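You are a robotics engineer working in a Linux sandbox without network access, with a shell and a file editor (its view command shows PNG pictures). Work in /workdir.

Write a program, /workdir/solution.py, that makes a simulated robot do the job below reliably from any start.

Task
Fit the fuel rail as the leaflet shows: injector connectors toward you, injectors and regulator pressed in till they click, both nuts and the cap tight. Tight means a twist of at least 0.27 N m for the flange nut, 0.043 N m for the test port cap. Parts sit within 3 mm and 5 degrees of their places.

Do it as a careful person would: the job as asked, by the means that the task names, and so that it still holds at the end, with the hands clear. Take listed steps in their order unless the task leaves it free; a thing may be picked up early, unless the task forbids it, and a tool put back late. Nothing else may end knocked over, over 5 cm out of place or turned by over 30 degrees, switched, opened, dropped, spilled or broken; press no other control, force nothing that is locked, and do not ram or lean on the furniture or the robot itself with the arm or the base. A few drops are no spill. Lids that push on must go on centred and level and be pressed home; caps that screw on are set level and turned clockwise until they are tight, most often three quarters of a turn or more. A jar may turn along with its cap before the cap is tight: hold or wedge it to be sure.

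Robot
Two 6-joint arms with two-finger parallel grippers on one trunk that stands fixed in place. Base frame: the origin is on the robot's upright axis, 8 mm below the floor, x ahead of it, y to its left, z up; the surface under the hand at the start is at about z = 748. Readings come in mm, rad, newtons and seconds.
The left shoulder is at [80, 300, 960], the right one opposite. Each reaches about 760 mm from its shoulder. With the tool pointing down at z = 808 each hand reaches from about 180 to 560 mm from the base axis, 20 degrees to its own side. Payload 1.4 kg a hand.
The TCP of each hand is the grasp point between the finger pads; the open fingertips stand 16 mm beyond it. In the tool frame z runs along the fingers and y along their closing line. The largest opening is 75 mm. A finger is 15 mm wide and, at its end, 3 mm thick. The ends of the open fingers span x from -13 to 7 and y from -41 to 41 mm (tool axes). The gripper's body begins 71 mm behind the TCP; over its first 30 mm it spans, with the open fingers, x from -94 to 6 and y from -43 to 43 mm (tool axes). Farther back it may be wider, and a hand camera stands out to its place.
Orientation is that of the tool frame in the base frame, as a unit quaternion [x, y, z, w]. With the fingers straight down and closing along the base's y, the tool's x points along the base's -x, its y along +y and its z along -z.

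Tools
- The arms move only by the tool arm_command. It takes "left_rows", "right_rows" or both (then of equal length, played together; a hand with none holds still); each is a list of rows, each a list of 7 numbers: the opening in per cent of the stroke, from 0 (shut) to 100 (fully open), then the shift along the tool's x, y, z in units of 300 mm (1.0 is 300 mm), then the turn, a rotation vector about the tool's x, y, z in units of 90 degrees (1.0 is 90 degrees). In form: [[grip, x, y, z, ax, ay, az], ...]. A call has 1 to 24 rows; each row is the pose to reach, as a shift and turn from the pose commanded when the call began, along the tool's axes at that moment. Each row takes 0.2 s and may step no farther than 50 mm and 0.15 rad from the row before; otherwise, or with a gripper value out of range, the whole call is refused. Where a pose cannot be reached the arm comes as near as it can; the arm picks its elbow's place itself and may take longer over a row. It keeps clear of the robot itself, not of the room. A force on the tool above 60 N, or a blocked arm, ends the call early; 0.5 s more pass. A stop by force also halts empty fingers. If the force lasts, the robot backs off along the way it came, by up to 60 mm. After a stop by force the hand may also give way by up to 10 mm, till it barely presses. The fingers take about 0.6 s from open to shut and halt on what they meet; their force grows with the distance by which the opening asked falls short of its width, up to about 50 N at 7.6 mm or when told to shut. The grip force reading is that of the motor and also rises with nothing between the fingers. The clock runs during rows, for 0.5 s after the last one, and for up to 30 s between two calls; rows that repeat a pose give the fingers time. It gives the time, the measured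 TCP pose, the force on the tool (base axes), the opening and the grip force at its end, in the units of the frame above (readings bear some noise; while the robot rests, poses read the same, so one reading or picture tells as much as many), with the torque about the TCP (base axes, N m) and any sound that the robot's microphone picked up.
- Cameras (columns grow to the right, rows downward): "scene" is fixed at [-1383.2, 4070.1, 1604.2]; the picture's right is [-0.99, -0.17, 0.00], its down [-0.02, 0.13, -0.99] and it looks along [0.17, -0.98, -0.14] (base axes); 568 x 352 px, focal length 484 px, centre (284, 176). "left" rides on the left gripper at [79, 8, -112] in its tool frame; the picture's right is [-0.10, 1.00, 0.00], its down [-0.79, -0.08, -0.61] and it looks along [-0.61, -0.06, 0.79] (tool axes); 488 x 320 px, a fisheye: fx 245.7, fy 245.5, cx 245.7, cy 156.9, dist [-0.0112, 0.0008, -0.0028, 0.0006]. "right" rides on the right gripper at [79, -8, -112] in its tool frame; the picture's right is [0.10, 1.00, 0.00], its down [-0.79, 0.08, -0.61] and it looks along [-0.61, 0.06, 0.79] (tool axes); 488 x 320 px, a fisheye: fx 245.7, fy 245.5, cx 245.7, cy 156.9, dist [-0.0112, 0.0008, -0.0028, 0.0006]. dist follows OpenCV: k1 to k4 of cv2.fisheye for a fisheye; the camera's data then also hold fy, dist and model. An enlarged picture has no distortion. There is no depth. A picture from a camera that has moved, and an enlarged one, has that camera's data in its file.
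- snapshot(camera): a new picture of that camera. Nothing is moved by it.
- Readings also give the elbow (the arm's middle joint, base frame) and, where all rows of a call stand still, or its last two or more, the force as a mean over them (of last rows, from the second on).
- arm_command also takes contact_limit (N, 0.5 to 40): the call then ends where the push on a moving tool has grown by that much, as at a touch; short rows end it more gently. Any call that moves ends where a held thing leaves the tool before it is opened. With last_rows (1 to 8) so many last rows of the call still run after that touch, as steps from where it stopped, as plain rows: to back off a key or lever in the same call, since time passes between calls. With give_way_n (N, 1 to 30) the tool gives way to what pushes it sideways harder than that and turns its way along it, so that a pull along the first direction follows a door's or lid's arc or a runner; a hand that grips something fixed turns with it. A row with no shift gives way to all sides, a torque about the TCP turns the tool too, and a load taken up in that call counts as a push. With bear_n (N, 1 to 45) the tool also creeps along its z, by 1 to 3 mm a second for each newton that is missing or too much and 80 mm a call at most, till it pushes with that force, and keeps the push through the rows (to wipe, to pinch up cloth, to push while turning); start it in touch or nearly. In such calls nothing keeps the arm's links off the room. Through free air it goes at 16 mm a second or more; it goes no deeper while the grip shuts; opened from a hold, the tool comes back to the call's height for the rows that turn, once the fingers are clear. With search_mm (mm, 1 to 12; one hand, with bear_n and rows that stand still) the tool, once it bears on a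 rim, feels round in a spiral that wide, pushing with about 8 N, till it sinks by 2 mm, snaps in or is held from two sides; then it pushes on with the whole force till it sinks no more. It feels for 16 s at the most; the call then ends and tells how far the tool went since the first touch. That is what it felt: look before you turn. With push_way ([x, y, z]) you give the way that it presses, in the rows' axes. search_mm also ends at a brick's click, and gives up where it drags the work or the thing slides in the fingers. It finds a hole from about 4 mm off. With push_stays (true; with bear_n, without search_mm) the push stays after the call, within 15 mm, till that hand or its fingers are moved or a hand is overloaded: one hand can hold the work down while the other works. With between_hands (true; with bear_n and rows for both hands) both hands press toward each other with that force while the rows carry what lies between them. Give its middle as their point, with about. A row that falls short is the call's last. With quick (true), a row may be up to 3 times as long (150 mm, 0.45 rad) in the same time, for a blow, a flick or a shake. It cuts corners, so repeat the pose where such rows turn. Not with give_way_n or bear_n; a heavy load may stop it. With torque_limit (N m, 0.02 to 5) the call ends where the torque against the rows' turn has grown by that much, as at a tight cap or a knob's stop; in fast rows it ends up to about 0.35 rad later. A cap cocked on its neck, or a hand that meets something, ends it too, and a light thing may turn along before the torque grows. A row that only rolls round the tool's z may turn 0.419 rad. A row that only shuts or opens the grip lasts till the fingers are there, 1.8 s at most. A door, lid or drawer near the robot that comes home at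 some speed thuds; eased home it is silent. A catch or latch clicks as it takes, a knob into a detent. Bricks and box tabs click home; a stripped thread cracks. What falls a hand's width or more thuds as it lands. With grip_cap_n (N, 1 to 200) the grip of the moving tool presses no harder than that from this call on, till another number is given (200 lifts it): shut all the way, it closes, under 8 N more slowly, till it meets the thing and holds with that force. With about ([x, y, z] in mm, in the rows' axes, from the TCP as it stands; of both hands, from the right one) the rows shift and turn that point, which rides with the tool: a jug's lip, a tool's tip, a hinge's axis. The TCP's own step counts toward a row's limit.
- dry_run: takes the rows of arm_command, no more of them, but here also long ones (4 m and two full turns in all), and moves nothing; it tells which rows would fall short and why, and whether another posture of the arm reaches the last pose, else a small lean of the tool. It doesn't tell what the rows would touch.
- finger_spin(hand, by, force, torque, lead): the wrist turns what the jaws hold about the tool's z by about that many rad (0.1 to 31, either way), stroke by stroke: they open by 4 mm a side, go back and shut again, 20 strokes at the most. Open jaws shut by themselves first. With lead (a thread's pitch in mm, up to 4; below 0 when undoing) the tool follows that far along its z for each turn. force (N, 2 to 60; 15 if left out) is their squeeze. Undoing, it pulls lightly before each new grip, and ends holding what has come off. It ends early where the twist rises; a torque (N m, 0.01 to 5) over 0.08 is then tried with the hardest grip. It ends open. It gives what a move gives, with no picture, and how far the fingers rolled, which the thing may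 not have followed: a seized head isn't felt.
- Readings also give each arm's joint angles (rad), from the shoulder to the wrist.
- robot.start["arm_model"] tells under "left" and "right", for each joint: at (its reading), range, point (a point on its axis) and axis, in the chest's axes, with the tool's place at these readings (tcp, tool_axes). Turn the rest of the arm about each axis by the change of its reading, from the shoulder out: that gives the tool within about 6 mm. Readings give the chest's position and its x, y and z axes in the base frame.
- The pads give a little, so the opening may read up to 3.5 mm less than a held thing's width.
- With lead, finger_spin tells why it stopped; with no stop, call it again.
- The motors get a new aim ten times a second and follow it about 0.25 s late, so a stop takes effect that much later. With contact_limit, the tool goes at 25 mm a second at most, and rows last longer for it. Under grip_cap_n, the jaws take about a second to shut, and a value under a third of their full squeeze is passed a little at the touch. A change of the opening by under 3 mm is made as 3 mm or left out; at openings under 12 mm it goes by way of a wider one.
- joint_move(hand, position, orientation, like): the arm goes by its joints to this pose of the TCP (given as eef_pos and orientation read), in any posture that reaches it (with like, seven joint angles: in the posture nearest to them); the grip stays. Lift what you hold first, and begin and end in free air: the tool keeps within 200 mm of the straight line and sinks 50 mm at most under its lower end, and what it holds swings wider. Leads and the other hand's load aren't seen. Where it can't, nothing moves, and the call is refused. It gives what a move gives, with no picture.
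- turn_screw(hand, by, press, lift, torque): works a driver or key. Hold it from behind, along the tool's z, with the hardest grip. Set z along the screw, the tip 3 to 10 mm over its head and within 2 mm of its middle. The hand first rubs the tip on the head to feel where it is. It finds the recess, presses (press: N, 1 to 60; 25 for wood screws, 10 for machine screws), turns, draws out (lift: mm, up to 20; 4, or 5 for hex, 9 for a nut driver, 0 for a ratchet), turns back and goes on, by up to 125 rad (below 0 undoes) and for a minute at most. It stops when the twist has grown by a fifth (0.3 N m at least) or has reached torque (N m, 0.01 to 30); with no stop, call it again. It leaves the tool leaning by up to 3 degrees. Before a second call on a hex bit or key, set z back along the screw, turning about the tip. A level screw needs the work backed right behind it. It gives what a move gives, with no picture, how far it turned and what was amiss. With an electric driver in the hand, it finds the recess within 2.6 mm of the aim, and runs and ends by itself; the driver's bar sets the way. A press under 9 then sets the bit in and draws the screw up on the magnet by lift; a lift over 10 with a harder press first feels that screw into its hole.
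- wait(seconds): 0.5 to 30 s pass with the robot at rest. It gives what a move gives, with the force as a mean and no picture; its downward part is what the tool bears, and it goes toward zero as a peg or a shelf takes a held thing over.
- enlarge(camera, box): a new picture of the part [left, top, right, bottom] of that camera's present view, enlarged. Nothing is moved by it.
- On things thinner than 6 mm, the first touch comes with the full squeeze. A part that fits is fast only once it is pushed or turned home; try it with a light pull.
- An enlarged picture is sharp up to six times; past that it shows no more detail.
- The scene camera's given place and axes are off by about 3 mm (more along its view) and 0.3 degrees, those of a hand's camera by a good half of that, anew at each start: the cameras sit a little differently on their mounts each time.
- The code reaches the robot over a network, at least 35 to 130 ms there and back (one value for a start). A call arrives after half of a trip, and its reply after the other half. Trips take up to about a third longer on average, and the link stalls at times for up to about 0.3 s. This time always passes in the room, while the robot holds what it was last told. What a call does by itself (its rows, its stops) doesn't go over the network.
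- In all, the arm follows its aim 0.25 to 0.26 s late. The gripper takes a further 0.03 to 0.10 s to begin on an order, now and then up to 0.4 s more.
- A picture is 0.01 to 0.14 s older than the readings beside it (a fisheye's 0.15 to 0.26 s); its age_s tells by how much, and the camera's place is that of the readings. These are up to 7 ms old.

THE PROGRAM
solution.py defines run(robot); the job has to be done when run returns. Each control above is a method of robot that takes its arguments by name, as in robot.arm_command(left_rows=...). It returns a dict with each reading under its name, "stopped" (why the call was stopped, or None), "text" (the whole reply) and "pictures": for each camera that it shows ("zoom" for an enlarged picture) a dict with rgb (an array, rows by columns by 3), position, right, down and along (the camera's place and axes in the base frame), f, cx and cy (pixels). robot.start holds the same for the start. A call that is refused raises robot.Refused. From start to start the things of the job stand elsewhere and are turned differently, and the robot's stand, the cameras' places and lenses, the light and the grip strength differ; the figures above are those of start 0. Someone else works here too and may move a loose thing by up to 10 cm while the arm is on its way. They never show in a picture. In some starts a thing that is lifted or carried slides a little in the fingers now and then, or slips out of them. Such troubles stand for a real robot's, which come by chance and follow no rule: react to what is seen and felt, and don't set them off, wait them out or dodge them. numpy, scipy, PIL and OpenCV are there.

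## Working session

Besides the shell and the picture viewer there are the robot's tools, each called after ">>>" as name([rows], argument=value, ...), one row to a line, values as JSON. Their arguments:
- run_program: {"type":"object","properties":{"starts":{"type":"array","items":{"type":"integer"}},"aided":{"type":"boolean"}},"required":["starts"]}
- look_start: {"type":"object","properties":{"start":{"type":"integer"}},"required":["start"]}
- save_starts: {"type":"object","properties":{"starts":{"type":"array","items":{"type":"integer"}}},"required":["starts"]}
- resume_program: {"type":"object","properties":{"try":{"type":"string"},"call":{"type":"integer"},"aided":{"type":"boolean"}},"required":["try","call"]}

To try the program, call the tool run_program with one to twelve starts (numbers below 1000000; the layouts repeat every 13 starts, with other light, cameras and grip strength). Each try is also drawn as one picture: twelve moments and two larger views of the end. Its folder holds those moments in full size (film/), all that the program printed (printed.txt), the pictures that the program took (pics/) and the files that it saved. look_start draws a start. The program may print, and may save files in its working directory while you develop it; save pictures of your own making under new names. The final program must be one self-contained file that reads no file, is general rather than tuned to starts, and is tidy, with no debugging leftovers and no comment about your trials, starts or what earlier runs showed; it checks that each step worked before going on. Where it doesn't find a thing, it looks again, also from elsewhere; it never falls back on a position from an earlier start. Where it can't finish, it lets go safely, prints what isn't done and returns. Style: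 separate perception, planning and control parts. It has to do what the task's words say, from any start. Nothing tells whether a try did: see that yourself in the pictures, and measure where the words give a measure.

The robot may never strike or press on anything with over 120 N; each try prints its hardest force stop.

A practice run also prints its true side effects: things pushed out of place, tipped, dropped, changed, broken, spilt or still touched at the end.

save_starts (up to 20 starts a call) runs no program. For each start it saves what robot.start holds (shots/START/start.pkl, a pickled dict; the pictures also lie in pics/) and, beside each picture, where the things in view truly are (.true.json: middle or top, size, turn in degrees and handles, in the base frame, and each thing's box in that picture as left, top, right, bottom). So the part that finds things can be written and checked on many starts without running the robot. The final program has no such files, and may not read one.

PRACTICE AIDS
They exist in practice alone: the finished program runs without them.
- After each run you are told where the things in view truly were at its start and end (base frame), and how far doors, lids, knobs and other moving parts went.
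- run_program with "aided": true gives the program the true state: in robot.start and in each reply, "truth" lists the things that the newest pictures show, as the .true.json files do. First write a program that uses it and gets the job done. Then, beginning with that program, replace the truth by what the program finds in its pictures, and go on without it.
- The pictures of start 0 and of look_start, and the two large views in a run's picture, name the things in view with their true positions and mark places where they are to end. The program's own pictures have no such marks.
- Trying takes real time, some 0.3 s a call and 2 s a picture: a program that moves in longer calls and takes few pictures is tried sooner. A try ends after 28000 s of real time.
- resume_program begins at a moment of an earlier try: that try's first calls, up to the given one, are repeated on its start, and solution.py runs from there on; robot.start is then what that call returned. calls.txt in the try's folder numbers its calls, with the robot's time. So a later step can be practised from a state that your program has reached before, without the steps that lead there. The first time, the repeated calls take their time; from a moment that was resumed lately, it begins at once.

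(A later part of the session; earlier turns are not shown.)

View /workdir/pics/scenes0.png

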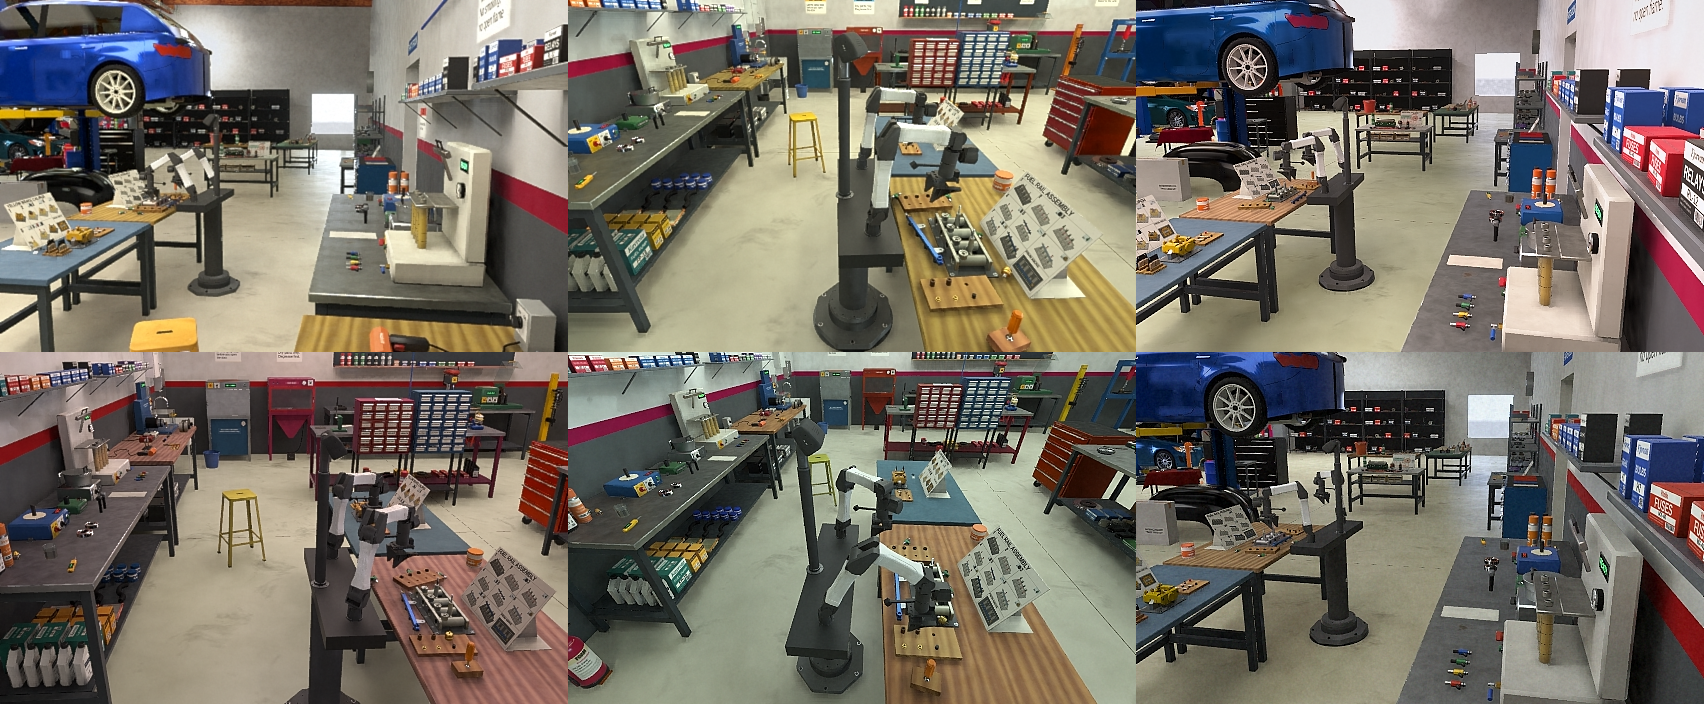

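View /workdir/pics/scenes1.png

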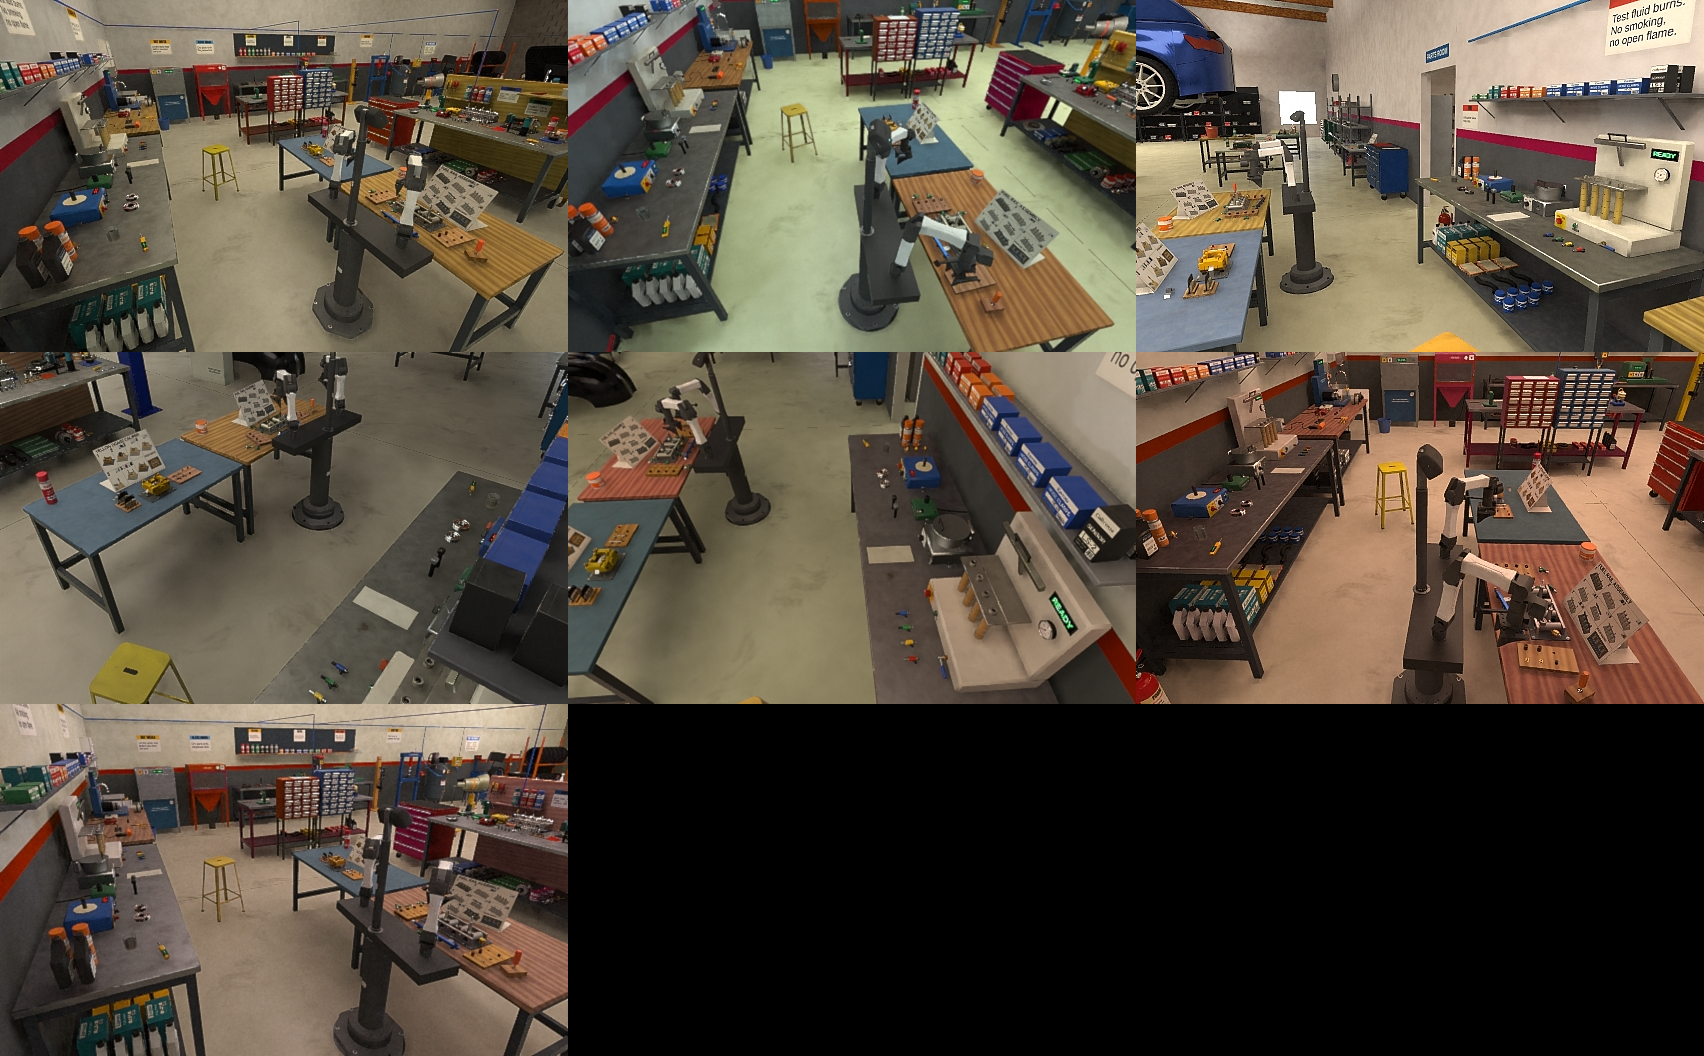

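```bash
mkdir -p /workdir/dev; cd /workdir; cat > dev/base0.py <<'EOF'
import numpy as np, time, json, pickle
from scipy.spatial.transform import Rotation as Rot
DOWN = np.array([[-1.,0,0],[0,1,0],[0,0,-1]])
def Rz(a): return Rot.from_euler('z',a,degrees=True).as_matrix()
def Ry(a): return Rot.from_euler('y',a,degrees=True).as_matrix()
def Rx(a): return Rot.from_euler('x',a,degrees=True).as_matrix()
class Arm:
    def __init__(s, robot, side):
        s.r=robot; s.side=side; s.last=robot.start
        s.p=np.array(robot.start[side+'_eef_pos'],float); s.R=Rot.from_quat(robot.start[side+'_orientation']).as_matrix(); s.g=100
    def meas(s):
        return np.array(s.last[s.side+'_eef_pos'],float), Rot.from_quat(s.last[s.side+'_orientation']).as_matrix()
    def move(s,p,R=None,g=None,step=40,astep=.13,hold=0,**kw):
        p=np.array(p,float); R=s.R if R is None else R; g=s.g if g is None else g
        while True:
            d=s.R.T@(p-s.p); w=Rot.from_matrix(s.R.T@R).as_rotvec()
            n=int(max(1,np.ceil(np.linalg.norm(d)/step),np.ceil(np.linalg.norm(w)/astep)))
            m=min(n,24-hold)
            rows=[[g,*(d*(i+1)/n/300),*(w*(i+1)/n/(np.pi/2))] for i in range(m)]
            rows+= [rows[-1]]*hold
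            s.last=s.r.arm_command(**{s.side+'_rows':[[float(x) for x in r] for r in rows]},**kw)
            s.p=s.p+s.R@d*m/n; s.R=s.R@Rot.from_rotvec(w*m/n).as_matrix(); s.g=g
            if s.last['stopped']:
                print('STOPPED',s.last['stopped']); s.p,s.R=s.meas(); break
            if m==n: break
        mp,mR=s.meas()
        print(s.side,'t',s.last['t'],'cmd',np.round(s.p,1),'err',np.round(mp-s.p,1),'rot',np.round(np.degrees(Rot.from_matrix(mR@s.R.T).as_rotvec()),1),'F',s.last[s.side+'_force'])
        return s.last
EOF
cat dev/base0.py > solution.py; cat >> solution.py <<'EOF'
def run(robot):
    L=Arm(robot,'left'); R=Arm(robot,'right')
    r=R.move([420,-300,980])
    print(r['text']); print(r.keys(), r['pictures'].keys())
    r=R.move([560,-60,1000],Ry(-35)@DOWN,hold=2)
    r=robot.snapshot(camera='right'); print(r['text'])
    for box in ([120,40,370,210],):
        r=robot.enlarge(camera='right',box=box); print(r['text']); print({k:(v if k!='rgb' else v.shape) for k,v in r['pictures']['zoom'].items()})
    r=R.move([640,-60,1000],Ry(-70)@DOWN,hold=2)
    for box in ([120,20,370,190],):
        r=robot.enlarge(camera='right',box=box)
    r=R.move([520,-30,950],Ry(10)@DOWN,hold=2)
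    for box in ([60,20,420,220],[60,40,240,180],[240,40,420,180]):
        r=robot.enlarge(camera='right',box=box)
    print([x for x in dir(robot) if not x.startswith('__')])
EOF
```

```text
(no output)
```

>>> run_program(starts=[0], aided=true)

```text
start 0: the program ran to its end; ended at 8 s after 10 calls; force stops 0; side effects: none; picture: runs/003_start0/film.png
truly, at the start (base frame, mm): injector seal middle [384.0, 270.0, 783.0], turned -88.0 degrees; injector seal middle [448.0, 273.0, 783.0], turned -88.0 degrees; injector seal middle [512.0, 275.0, 783.0], turned -88.0 degrees; injector seal middle [576.0, 277.0, 783.0], turned -88.0 degrees; fuel rail middle [411.0, -49.0, 773.0], turned -85.0 degrees; rail spacer middle [414.0, -302.0, 783.0], turned -87.0 degrees; rail spacer middle [478.0, -300.0, 783.0], turned -87.0 degrees; green injector middle [504.0, 381.0, 759.0], turned 49.0 degrees; green injector middle [665.0, 383.0, 759.0], turned 112.0 degrees; green injector middle [682.0, 211.0, 759.0], turned -63.0 degrees; flange nut middle [417.0, -371.0, 774.0], turned -87.0 degrees; flange nut middle [481.0, -368.0, 774.0], turned -87.0 degrees; pressure regulator middle [384.0, -466.0, 768.0], turned 94.0 degrees; test port cap middle [550.0, -365.0, 778.0], turned -87.0 degrees; injector block middle [482.0, 236.0, 763.0], turned -88.0 degrees; rail parts block middle [511.0, -332.0, 763.0], turned -87.0 degrees
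truly, at the end (base frame, mm): injector seal middle [384.0, 270.0, 783.0], turned -88.0 degrees; injector seal middle [448.0, 273.0, 783.0], turned -88.0 degrees; injector seal middle [512.0, 275.0, 783.0], turned -88.0 degrees; injector seal middle [576.0, 277.0, 783.0], turned -88.0 degrees; fuel rail middle [411.0, -49.0, 773.0], turned -85.0 degrees; rail spacer middle [414.0, -302.0, 783.0], turned -87.0 degrees; rail spacer middle [478.0, -300.0, 783.0], turned -87.0 degrees; green injector middle [504.0, 381.0, 759.0], turned 49.0 degrees; green injector middle [663.0, 49.0, 768.0], turned -10.0 degrees; green injector middle [665.0, 383.0, 759.0], turned 112.0 degrees; green injector middle [682.0, 211.0, 759.0], turned -63.0 degrees; flange nut middle [481.0, -368.0, 774.0], turned -87.0 degrees; test port cap middle [550.0, -365.0, 778.0], turned -87.0 degrees; injector block middle [482.0, 236.0, 763.0], turned -88.0 degrees; leaflet middle [846.0, -89.0, 892.0], turned -94.0 degrees; rail parts block middle [511.0, -332.0, 763.0], turned -87.0 degrees
right t 1.2 cmd [ 420. -300.  980.] err [ 7.1  0.8 -0.2] rot [-0.1 -2.2  0.4] F [-4.8, -0.9, -1.4]
t: 1.2
left_eef_pos: [400.3, 302.3, 885.1]
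left_orientation: [0.003, 1.0, 0.004, 0.004]
left_force: [-0.3, -0.1, -1.3]
left_wrist_torque: [0.05, -0.02, -0.01]
left_width: 74.9
left_grip_force: 0.0
left_joint angles: [-0.002, 0.469, 0.0, 1.62, 1.042, 1.58, -0.007]
left_elbow: [200.0, 300.1, 1195.0]
right_eef_pos: [427.1, -299.2, 979.8]
right_orientation: [-0.009, 1.0, -0.005, 0.023]
right_force: [-4.8, -0.9, -1.4]
right_wrist_torque: [0.05, -0.04, 0.03]
right_width: 74.9
right_grip_force: 0.0
right_joint angles: [0.007, 0.515, 0.0, 1.169, 1.412, 1.58, -0.01]
right_elbow: [210.2, -299.1, 1189.9]
right joints allow a turn about the tool's z of: [2.094, -2.094]
chest position: [0.1, -0.0, 960.2]
chest axes: [[1.0, 0.0, 0.0], [0.0, 1.0, 0.0], [0.0, 0.0, 1.0]]
dict_keys(['stopped', 'text', 't', 'left_eef_pos', 'left_orientation', 'left_force', 'left_wrist_torque', 'left_width', 'left_grip_force', 'left_joint angles', 'left_elbow', 'right_eef_pos', 'right_orientation', 'right_force', 'right_wrist_torque', 'right_width', 'right_grip_force', 'right_joint angles', 'right_elbow', "right joints allow a turn about the tool's z of", 'chest position', 'chest axes', 'truth', 'pictures']) dict_keys([])
right t 3.5 cmd [ 560.  -60. 1000.] err [-0.8  0.7  1.6] rot [ 0.3 -0.4  1. ] F [-5.4, -2.9, -1.6]
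taken
1.61 times; it has an f, cx and cy of its own
{'position': array([ 428.8,  -68.4, 1048.3]), 'right': array([-0.0976,  0.9938, -0.0526]), 'down': array([0.2866, 0.0787, 0.9548]), 'along': array([ 0.9531,  0.0781, -0.2925]), 'f': 396.1, 'cx': 245.5, 'cy': 309.9, 'age_s': 0.206, 'rgb': (488, 488, 3)}
right t 5.7 cmd [ 640.  -60. 1000.] err [-0.1  0.8 -3.4] rot [0.1 0.8 0.5] F [3.0, 1.9, 1.1]
right t 7.5 cmd [520. -30. 950.] err [ 78.6 -19.3  34.5] rot [ -0.1 -51.9   0.2] F [-3.8, -2.6, -0.4]
['Refused', '_answer', '_n', 'start']
```

```bash
cd /workdir; ls runs/003_start0 runs/003_start0/*/; cat runs/003_start0/calls.txt | cut -c1-250; python3 -c "
import cv2,glob,numpy as np
fs=sorted(glob.glob('runs/003_start0/pics/*.png'))
for f in fs: print(f,cv2.imread(f).shape)
"
```

```text
runs/003_start0:
calls.txt
film
film.png
pics
printed.txt
solution.py

runs/003_start0/film/:
00_0s.png
01_0s.png
02_0s.png
03_6s.png
04_6s.png
05_6s.png
06_6s.png
07_6s.png
08_6s.png
09_8s.png
10_8s.png
11_8s.png

runs/003_start0/pics/:
000_left.json
000_left.png
000_right.json
000_right.png
000_scene.json
000_scene.png
003_right.json
003_right.png
004_zoom.json
004_zoom.png
007_zoom.json
007_zoom.png
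009_zoom.json
009_zoom.png
010_zoom.json
010_zoom.png
011_zoom.json
011_zoom.png
1 1.2 s arm_command
2 3.5 s arm_command
3 3.6 s snapshot
4 3.7 s enlarge
5 5.7 s arm_command
6 5.8 s enlarge
7 7.5 s arm_command
8 7.6 s enlarge
9 7.7 s enlarge
10 7.8 s enlarge
runs/003_start0/pics/000_left.png (320, 488, 3)
runs/003_start0/pics/000_right.png (320, 488, 3)
runs/003_start0/pics/000_scene.png (352, 568, 3)
runs/003_start0/pics/003_right.png (320, 488, 3)
runs/003_start0/pics/004_zoom.png (488, 488, 3)
runs/003_start0/pics/007_zoom.png (488, 488, 3)
runs/003_start0/pics/009_zoom.png (488, 488, 3)
runs/003_start0/pics/010_zoom.png (488, 488, 3)
runs/003_start0/pics/011_zoom.png (488, 488, 3)
```

View /workdir/runs/003_start0/film.png

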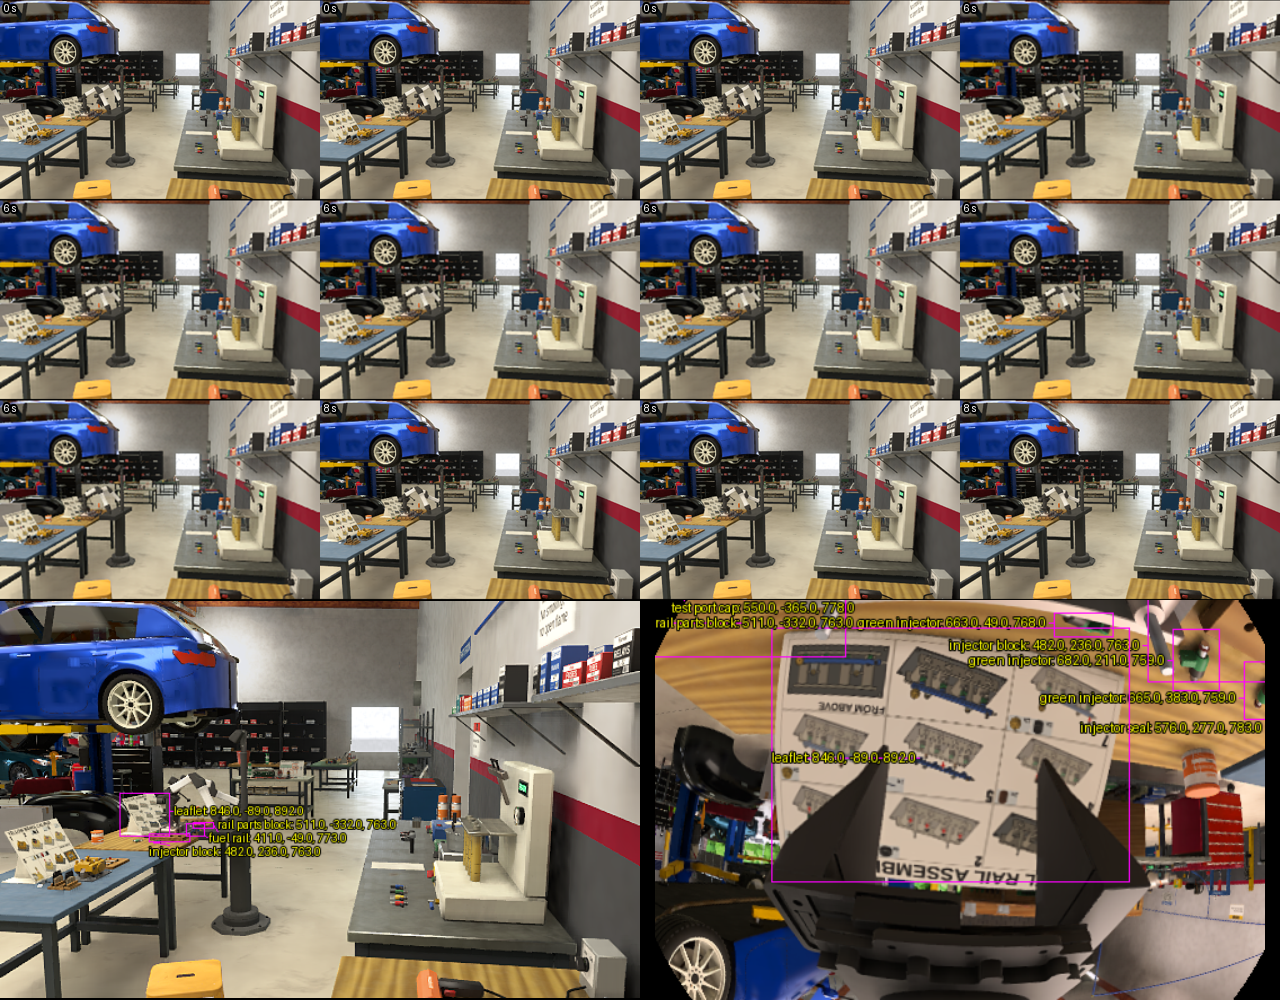

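```bash
cd /workdir; python3 -c "
import cv2,glob,numpy as np
a=[cv2.rotate(cv2.imread(f'runs/003_start0/pics/{n}_zoom.png'),cv2.ROTATE_180) for n in ['004','009','010','011']]
cv2.imwrite('pics/a.png',cv2.resize(np.vstack([np.hstack(a[:2]),np.hstack(a[2:])]),None,fx=1.3,fy=1.3,interpolation=cv2.INTER_CUBIC))
"; cat runs/003_start0/pics/004_zoom.json
```

```text
{"position": [428.8, -68.4, 1048.3], "right": [-0.0976, 0.9938, -0.0526], "down": [0.2866, 0.0787, 0.9548], "along": [0.9531, 0.0781, -0.2925], "f": 396.1, "cx": 245.5, "cy": 309.9, "age_s": 0.206}
```

View /workdir/pics/a.png

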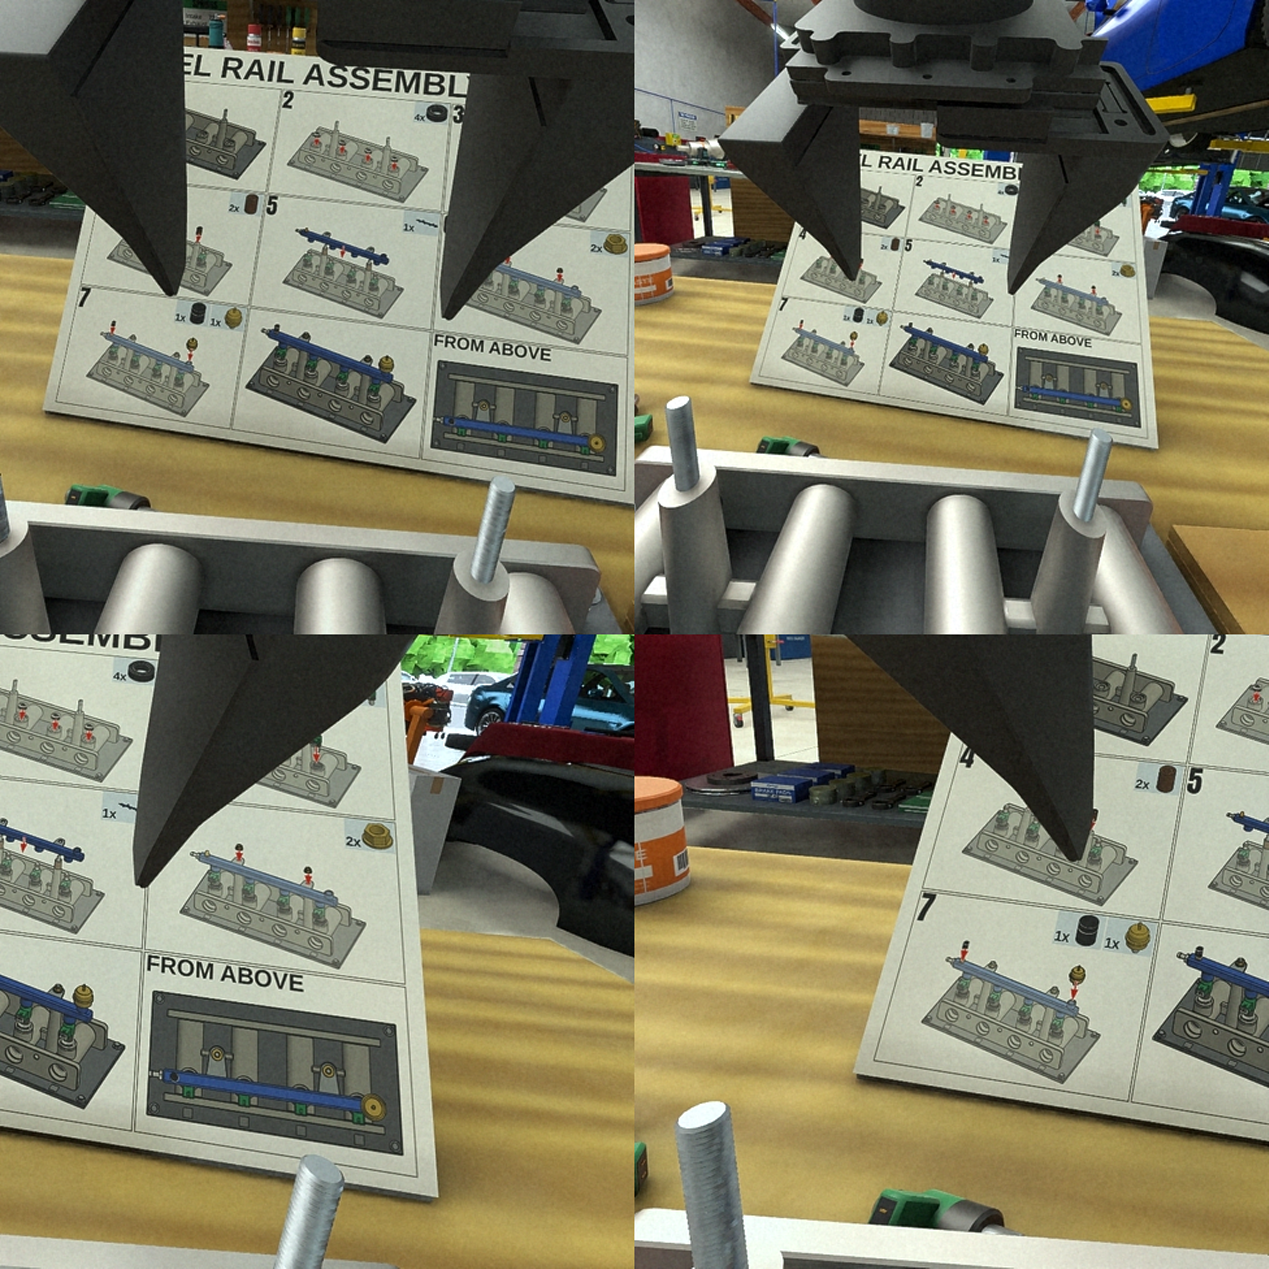

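```bash
cd /workdir; cat >> dev/base0.py <<'EOF'
import cv2
CAMP={'left':np.array([79,8,-112.]),'right':np.array([79,-8,-112.])}
def fproj(pic,P):
    P=np.atleast_2d(P)-pic['position']
    x,y,z=P@pic['right'],P@pic['down'],P@pic['along']
    r=np.hypot(x,y); th=np.arctan2(r,z)
    k=pic['dist']; td=th*(1+k[0]*th**2+k[1]*th**4+k[2]*th**6+k[3]*th**8)
    return np.c_[pic['cx']+pic['f']*td*x/r, pic['cy']+pic['fy']*td*y/r]
def zoom_at(robot,side,P,size,pic=None):
    pic=pic or robot.snapshot(camera=side)['pictures'][side]
    u,v=fproj(pic,np.array(P,float))[0]; h=max(20,size/2/np.linalg.norm(np.array(P)-pic['position'])*pic['f'])
    r=robot.enlarge(camera=side,box=[int(max(0,u-h)),int(max(0,v-h)),int(min(488,u+h)),int(min(320,v+h))])
    z=r['pictures']['zoom']; print('zoom',r['text'],z['f'],z['cx'],z['cy'],u,v,h)
    return pic
EOF
cat dev/base0.py > solution.py; cat >> solution.py <<'EOF'
def run(robot):
    L=Arm(robot,'left'); R=Arm(robot,'right')
    r=R.move([420,-300,980])
    r=R.move([560,-60,1090],Ry(-35)@DOWN,hold=2)
    pic=None
    for (y,z,x) in [(-80,950,880),(-200,950,870),(30,880,850),(-80,880,845),(-200,880,835),(-90,800,800),(-200,800,790),(30,800,810)]:
        pic=zoom_at(robot,'right',[x,y,z],130,pic)
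    r=R.move([500,-50,1000],Ry(0)@DOWN,hold=2); print(r['text'])
    r=R.move([500,-50,1000],Ry(25)@DOWN,hold=2); print(r['text'])
    pic=None
    for P,s in [([520,-50,790],420),([500,-130,790],160),([500,30,790],160),([411,-190,780],140),([411,90,780],140),([411,-50,780],200)]:
        pic=zoom_at(robot,'right',P,s,pic)
    print(r['truth'])
EOF
cat > dev/mont.py <<'EOF'
import cv2,glob,sys,numpy as np
# usage: mont.py rundir cols scale [rot] sel...
run=sys.argv[1]; cols=int(sys.argv[2]); sc=float(sys.argv[3]); sel=sys.argv[4:]
d=glob.glob(f'/workdir/runs/{run}*')[0]
fs=sorted(glob.glob(d+'/pics/*.png'),key=lambda f:int(f.split('/')[-1].split('_')[0]))
num=lambda f:int(f.split('/')[-1].split('_')[0])
out=[]
for s in sel:
    if s=='z': out+=[f for f in fs if 'zoom' in f]
    elif '-' in s:
        a,b=s.rstrip('z').split('-'); out+=[f for f in fs if int(a)<=num(f)<=int(b) and (not s.endswith('z') or 'zoom' in f)]
    else: out+=[f for f in fs if num(f)==int(s)]
ims=[]
for f in out:
    im=cv2.imread(f)
    if 'scene' not in f: im=cv2.rotate(im,cv2.ROTATE_180)
    im=cv2.resize(im,None,fx=sc,fy=sc,interpolation=cv2.INTER_AREA if sc<1 else cv2.INTER_CUBIC)
    cv2.putText(im,str(num(f)),(3,14),0,.5,(0,255,255),1); ims.append(im)
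H=max(i.shape[0] for i in ims); W=max(i.shape[1] for i in ims)
rows=-(-len(ims)//cols); M=np.zeros((rows*H,cols*W,3),np.uint8)
for k,i in enumerate(ims): M[k//cols*H:k//cols*H+i.shape[0],k%cols*W:k%cols*W+i.shape[1]]=i
cv2.imwrite('/workdir/pics/a.png',M); print(M.shape,len(ims))
EOF
```

```text
(no output)
```

>>> run_program(starts=[0], aided=true)

```text
start 0: the program crashed; ended at 6 s after 18 calls; force stops 0; side effects: none; picture: runs/004_start0/film.png
truly, at the start (base frame, mm): injector seal middle [384.0, 270.0, 783.0], turned -88.0 degrees; injector seal middle [448.0, 273.0, 783.0], turned -88.0 degrees; injector seal middle [512.0, 275.0, 783.0], turned -88.0 degrees; injector seal middle [576.0, 277.0, 783.0], turned -88.0 degrees; fuel rail middle [411.0, -49.0, 773.0], turned -85.0 degrees; rail spacer middle [414.0, -302.0, 783.0], turned -87.0 degrees; rail spacer middle [478.0, -300.0, 783.0], turned -87.0 degrees; green injector middle [504.0, 381.0, 759.0], turned 49.0 degrees; green injector middle [665.0, 383.0, 759.0], turned 112.0 degrees; green injector middle [682.0, 211.0, 759.0], turned -63.0 degrees; flange nut middle [417.0, -371.0, 774.0], turned -87.0 degrees; flange nut middle [481.0, -368.0, 774.0], turned -87.0 degrees; pressure regulator middle [384.0, -466.0, 768.0], turned 94.0 degrees; test port cap middle [550.0, -365.0, 778.0], turned -87.0 degrees; injector block middle [482.0, 236.0, 763.0], turned -88.0 degrees; rail parts block middle [511.0, -332.0, 763.0], turned -87.0 degrees
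truly, at the end (base frame, mm): injector seal middle [384.0, 270.0, 783.0], turned -88.0 degrees; injector seal middle [448.0, 273.0, 783.0], turned -88.0 degrees; injector seal middle [512.0, 275.0, 783.0], turned -88.0 degrees; injector seal middle [576.0, 277.0, 783.0], turned -88.0 degrees; fuel rail middle [411.0, -49.0, 773.0], turned -85.0 degrees; rail spacer middle [414.0, -302.0, 783.0], turned -87.0 degrees; rail spacer middle [478.0, -300.0, 783.0], turned -87.0 degrees; green injector middle [504.0, 381.0, 759.0], turned 49.0 degrees; green injector middle [663.0, 49.0, 768.0], turned -10.0 degrees; green injector middle [665.0, 383.0, 759.0], turned 112.0 degrees; green injector middle [682.0, 211.0, 759.0], turned -63.0 degrees; flange nut middle [417.0, -371.0, 774.0], turned -87.0 degrees; flange nut middle [481.0, -368.0, 774.0], turned -87.0 degrees; pressure regulator middle [384.0, -466.0, 768.0], turned 94.0 degrees; test port cap middle [550.0, -365.0, 778.0], turned -87.0 degrees; injector block middle [482.0, 236.0, 763.0], turned -88.0 degrees
: [0.3, 0.733, 0.0, 0.588, 1.47, 1.662, 0.267]
right_elbow: [247.9, -241.9, 1156.1]
right hand out of reach, approached as far as the arm can: row 1 (row 1: joint 4 at its end (1 is at the shoulder); short by 16.0 mm and 0.087 rad)
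right joints allow a turn about the tool's z of: [1.745, -2.443]
chest position: [0.1, -0.0, 960.2]
chest axes: [[1.0, 0.0, 0.0], [0.0, 1.0, 0.0], [0.0, 0.0, 1.0]]
right t 5.1 cmd [ 500.  -50. 1000.] err [   2.2 -117.5   33.8] rot [  0.9 -45.6   0.8] F [-3.4, -0.8, -4.3]
t: 5.1
left_eef_pos: [400.3, 302.3, 885.1]
left_orientation: [0.003, 1.0, 0.004, 0.004]
left_force: [-0.4, 1.0, 0.1]
left_wrist_torque: [-0.02, 0.0, -0.01]
left_width: 74.9
left_grip_force: 0.1
left_joint angles: [-0.002, 0.469, 0.0, 1.62, 1.042, 1.58, -0.007]
left_elbow: [200.0, 300.1, 1195.0]
right_eef_pos: [502.2, -167.5, 1033.8]
right_orientation: [-0.008, 0.984, 0.006, 0.179]
right_force: [-3.4, -0.8, -4.3]
right_wrist_torque: [0.08, -0.35, 0.05]
right_width: 74.9
right_grip_force: 0.0
right_joint angles: [0.298, 0.731, 0.0, 0.592, 1.47, 1.66, 0.267]
right_elbow: [247.9, -241.9, 1156.1]
right hand out of reach, approached as far as the arm can: row 1 (row 1: joint 4 at its end (1 is at the shoulder); short by 1.0 mm and 0.105 rad)
right joints allow a turn about the tool's z of: [1.745, -2.443]
chest position: [0.1, -0.0, 960.2]
chest axes: [[1.0, 0.0, 0.0], [0.0, 1.0, 0.0], [0.0, 0.0, 1.0]]
zoom 0.82 times; it has an f, cx and cy of its own 202.5 53.7 433.9 330.9356003076563 18.0150090529103 139.14246557297997
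zoom 3.49 times; it has an f, cx and cy of its own 857.1 100.9 782.4 278.36835830169923 -5.753427128927967 57.04212882130791
zoom 2.48 times; it has an f, cx and cy of its own 608.8 -237.5 669.3 382.7247547270629 21.28872599548572 49.245298997788296
Traceback (most recent call last):
  File "solution.py", line 54, in run
    pic=zoom_at(robot,'right',P,s,pic)
  File "solution.py", line 40, in zoom_at
    r=robot.enlarge(camera=side,box=[int(max(0,u-h)),int(max(0,v-h)),int(min(488,u+h)),int(min(320,v+h))])
Refused: -22 is not a number from 0 to 320
```

```bash
cd /workdir; python3 dev/mont.py 004 4 0.9 3-13z; cat runs/004_start0/printed.txt | head -14
```

```text
(878, 1756, 3) 8
right t 1.2 cmd [ 420. -300.  980.] err [ 7.1  0.8 -0.2] rot [-0.1 -2.2  0.4] F [-4.8, -0.9, -1.4]
right t 2.7 cmd [ 560.  -60. 1090.] err [ -53.  -105.4  -47.9] rot [ 0.9 12.6  1.7] F [-1.5, -0.8, -0.8]
zoom 7.41 times; it has an f, cx and cy of its own 1820.5 92.5 -128.1 265.5170320830652 205.51431756639613 30.35869520314163
zoom 7.25 times; it has an f, cx and cy of its own 1781.3 528.9 -85.7 208.70667477788558 200.5572585655918 31.414306786314185
zoom 7.41 times; it has an f, cx and cy of its own 1820.5 -297.4 119.4 315.58698667887484 173.03234764688779 28.699733156042225
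zoom 7.41 times; it has an f, cx and cy of its own 1820.5 77.4 155.0 268.1254386505309 168.92289552473704 30.62714327536341
zoom 7.37 times; it has an f, cx and cy of its own 1809.6 511.6 204.5 211.23802898408198 162.61754436654635 31.668350760956447
zoom 7.41 times; it has an f, cx and cy of its own 1820.5 87.2 488.8 266.5208614743111 125.55101663644254 30.429590489391664
zoom 7.29 times; it has an f, cx and cy of its own 1791.8 484.0 545.4 214.80583200745062 118.26902722547078 31.28577360479017
zoom 7.41 times; it has an f, cx and cy of its own 1820.5 -315.0 435.1 317.4003653227674 133.51597503908584 28.287989049506795
right t 4.3 cmd [ 500.  -50. 1000.] err [   2.4 -116.8   34.7] rot [  0.8 -20.7   1. ] F [6.0, 2.0, 1.2]
t: 4.3
left_eef_pos: [400.3, 302.3, 885.1]
left_orientation: [0.003, 1.0, 0.004, 0.004]
```

View /workdir/pics/a.png

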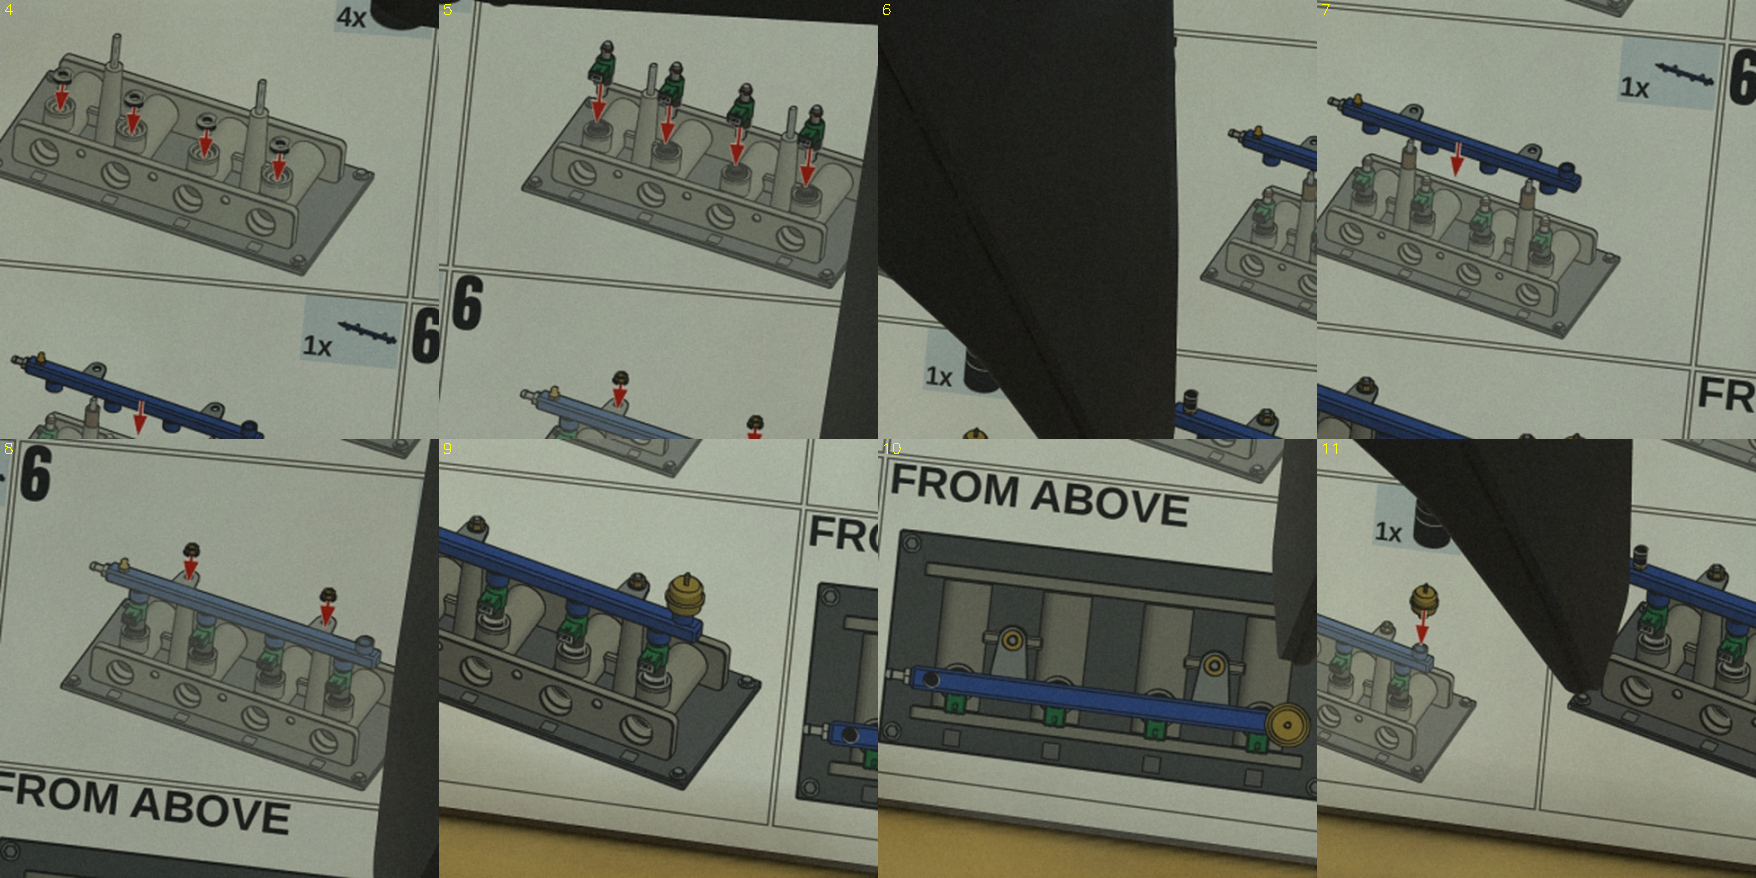

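```bash
cd /workdir; cat > dev/kin0.py <<'EOF'
import numpy as np, pickle
from scipy.spatial.transform import Rotation as Rot
class Kin:
    def __init__(s,start,side):
        m=start['arm_model'][side]; idx=[0,1,3,4,5,6]
        s.at=np.array(m['at'])[idx]; s.lim=np.array(m['range'])[idx]; s.pt=np.array(m['point'])[idx]+start['chest position']
        s.ax=np.array(m['axis'])[idx]; s.ax/=np.linalg.norm(s.ax,axis=1)[:,None]
        s.p=np.array(m['tcp'])+start['chest position']; s.R=Rot.from_matrix(np.array(m['tool_axes']).T).as_matrix()
    def fk(s,q):
        R=np.eye(3); t=np.zeros(3); A=[];P=[]
        for i in range(6):
            A.append(R@s.ax[i]); P.append(R@s.pt[i]+t)
            Ri=Rot.from_rotvec(s.ax[i]*(q[i]-s.at[i])).as_matrix()
            t=t+R@(s.pt[i]-Ri@s.pt[i]); R=R@Ri
        return R@s.p+t,R@s.R,np.array(A),np.array(P)
    def ik(s,p,R,q=None):
        q=s.at.copy() if q is None else q.copy()
        for it in range(60):
            pp,RR,A,P=s.fk(q); e=np.r_[p-pp,200*Rot.from_matrix(R@RR.T).as_rotvec()]
            if np.linalg.norm(e)<.05: break
            J=np.vstack([np.cross(A,pp-P).T,200*A.T]); dq=np.linalg.solve(J.T@J+20*np.eye(6),J.T@e)
            q=q+dq*min(1,.4/np.abs(dq).max())
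        return q,np.linalg.norm(e)
    def margin(s,p,R):
        q,e=s.ik(np.array(p,float),R)
        return -9 if e>1 else np.minimum(q-s.lim[:,0],s.lim[:,1]-q).min()
EOF
python3 - <<'EOF'
import sys; sys.path.insert(0,'dev')
from kin0 import *; from base0 import *
d=pickle.load(open('shots/0/start.pkl','rb')); d1=pickle.load(open('shots/1/start.pkl','rb'))
k=Kin(d,'left'); q=np.array(d1['left_joint angles'])[[0,1,3,4,5,6]]; print(k.fk(q)[:2],d1['left_eef_pos'])
print(k.fk(np.array([0,0,np.pi/2,0,np.pi/2,0])))
for pitch in (20,0,-20,-45,-70,-90):
  print('pitch',pitch,'(radial from shoulder axis x=60)')
  for z in (760,800,850,900,950,1000,1050):
    ok=[r for r in range(100,820,10) if k.margin([60+r,300,z],Ry(pitch)@DOWN)>0.03]
    print('  z',z,(ok[0],ok[-1]) if ok else None,end='')
  print()
for yaw in (90,):
  print('yaw',yaw)
  for z in (760,800,850,900,950,1000,1050):
    ok=[r for r in range(100,820,10) if k.margin([60+r,300,z],Rz(yaw)@DOWN)>0.03]
    print('  z',z,(ok[0],ok[-1]) if ok else None,end='')
EOF
```

```text
(array([ 309.00543665,  298.47640795, 1021.84719434]), array([[-0.99990339,  0.0121863 ,  0.00668629],
       [ 0.01212681,  0.99988716, -0.00886618],
       [-0.00679358, -0.00878424, -0.99993834]])) [308.5, 298.7, 1022.0]
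(array([ 565.45207662,  299.98412077, 1240.21516896]), array([[ 1.12362004e-04,  1.06483339e-04,  9.99999988e-01],
       [ 7.74161176e-05,  9.99999991e-01, -1.06492038e-04],
       [-9.99999991e-01,  7.74280823e-05,  1.12353760e-04]]), array([[ 0.00000000e+00,  0.00000000e+00, -1.00000000e+00],
       [ 5.00003333e-05,  9.99999999e-01,  0.00000000e+00],
       [ 5.00003333e-05,  9.99999999e-01,  2.86966763e-21],
       [ 5.00003333e-05,  9.99999999e-01,  1.14546919e-20],
       [-1.27137461e-04,  6.35691541e-09,  9.99999992e-01],
       [-9.99999987e-01,  8.18422370e-05, -1.36687359e-04]]), array([[  60.1       ,  300.        ,  919.3       ],
       [  80.09998898,  299.979     ,  960.2       ],
       [  80.06978619,  299.95940152, 1224.15124304],
       [ 325.10293781,  300.00464976, 1284.22829825],
       [ 399.13609181,  299.96084809, 1323.70981532],
       [ 434.40826118,  299.99063035, 1284.2134461 ]]))
pitch 20 (radial from shoulder axis x=60)
  z 760 (100, 400)  z 800 (100, 390)  z 850 (100, 360)  z 900 (100, 320)  z 950 (100, 240)  z 1000 None  z 1050 None
pitch 0 (radial from shoulder axis x=60)
  z 760 (100, 490)  z 800 (100, 480)  z 850 (100, 470)  z 900 (100, 450)  z 950 (100, 410)  z 1000 (110, 340)  z 1050 None
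pitch -20 (radial from shoulder axis x=60)
  z 760 (150, 570)  z 800 (110, 570)  z 850 (100, 560)  z 900 (100, 540)  z 950 (100, 520)  z 1000 (100, 490)  z 1050 (120, 440)
pitch -45 (radial from shoulder axis x=60)
  z 760 (260, 670)  z 800 (250, 670)  z 850 (140, 660)  z 900 (120, 650)  z 950 (100, 640)  z 1000 (100, 610)  z 1050 (100, 580)
pitch -70 (radial from shoulder axis x=60)
  z 760 (420, 740)  z 800 (380, 740)  z 850 (330, 740)  z 900 (300, 740)  z 950 (210, 730)  z 1000 (180, 720)  z 1050 (130, 700)
pitch -90 (radial from shoulder axis x=60)
  z 760 (590, 750)  z 800 (570, 760)  z 850 (540, 770)  z 900 (480, 770)  z 950 (350, 770)  z 1000 (300, 770)  z 1050 (230, 760)
yaw 90
  z 760 (100, 530)  z 800 (100, 520)  z 850 (100, 510)  z 900 (100, 490)  z 950 (100, 450)  z 1000 (150, 380)  z 1050 None
```

```bash
cd /workdir; which gcc g++ cc; pip list 2>/dev/null | head -40; cat dev/base0.py > solution.py; cat >> solution.py <<'EOF'
def run(robot):
    L=Arm(robot,'left'); R=Arm(robot,'right')
    r=R.move([380,-100,960],Rz(30)@DOWN,hold=2)
    pic=None
    for P,s in [([520,-50,790],420),([500,-130,790],160),([500,30,790],160),([411,-190,780],140),([411,90,780],140),([411,-50,780],200)]:
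        try: pic=zoom_at(robot,'right',P,s,pic)
        except Exception as e: print(e)
    r=R.move([360,-340,880],Ry(-20)@DOWN,hold=2)
    pic=None
    for P,s in [([417,-371,774],50),([414,-302,783],50),([550,-365,778],40),([384,-466,768],90),([511,-332,763],280)]:
        try: pic=zoom_at(robot,'right',P,s,pic)
        except Exception as e: print(e)
    r=L.move([470,330,870],DOWN,hold=2)
    pic=None
    for P,s in [([504,381,759],100),([448,273,783],50),([665,383,759],100),([682,211,759],100)]:
        try: pic=zoom_at(robot,'left',P,s,pic)
        except Exception as e: print(e)
    r=L.move([470,130,920],Rz(-60)@DOWN,hold=2)
    pic=None
    for P,s in [([480,60,800],60),([500,-50,800],300)]:
        try: pic=zoom_at(robot,'left',P,s,pic)
        except Exception as e: print(e)
EOF
```

```text
which: no gcc in (/usr/local/sbin:/usr/local/bin:/usr/sbin:/usr/bin:/sbin:/bin)
which: no g++ in (/usr/local/sbin:/usr/local/bin:/usr/sbin:/usr/bin:/sbin:/bin)
which: no cc in (/usr/local/sbin:/usr/local/bin:/usr/sbin:/usr/bin:/sbin:/bin)
```

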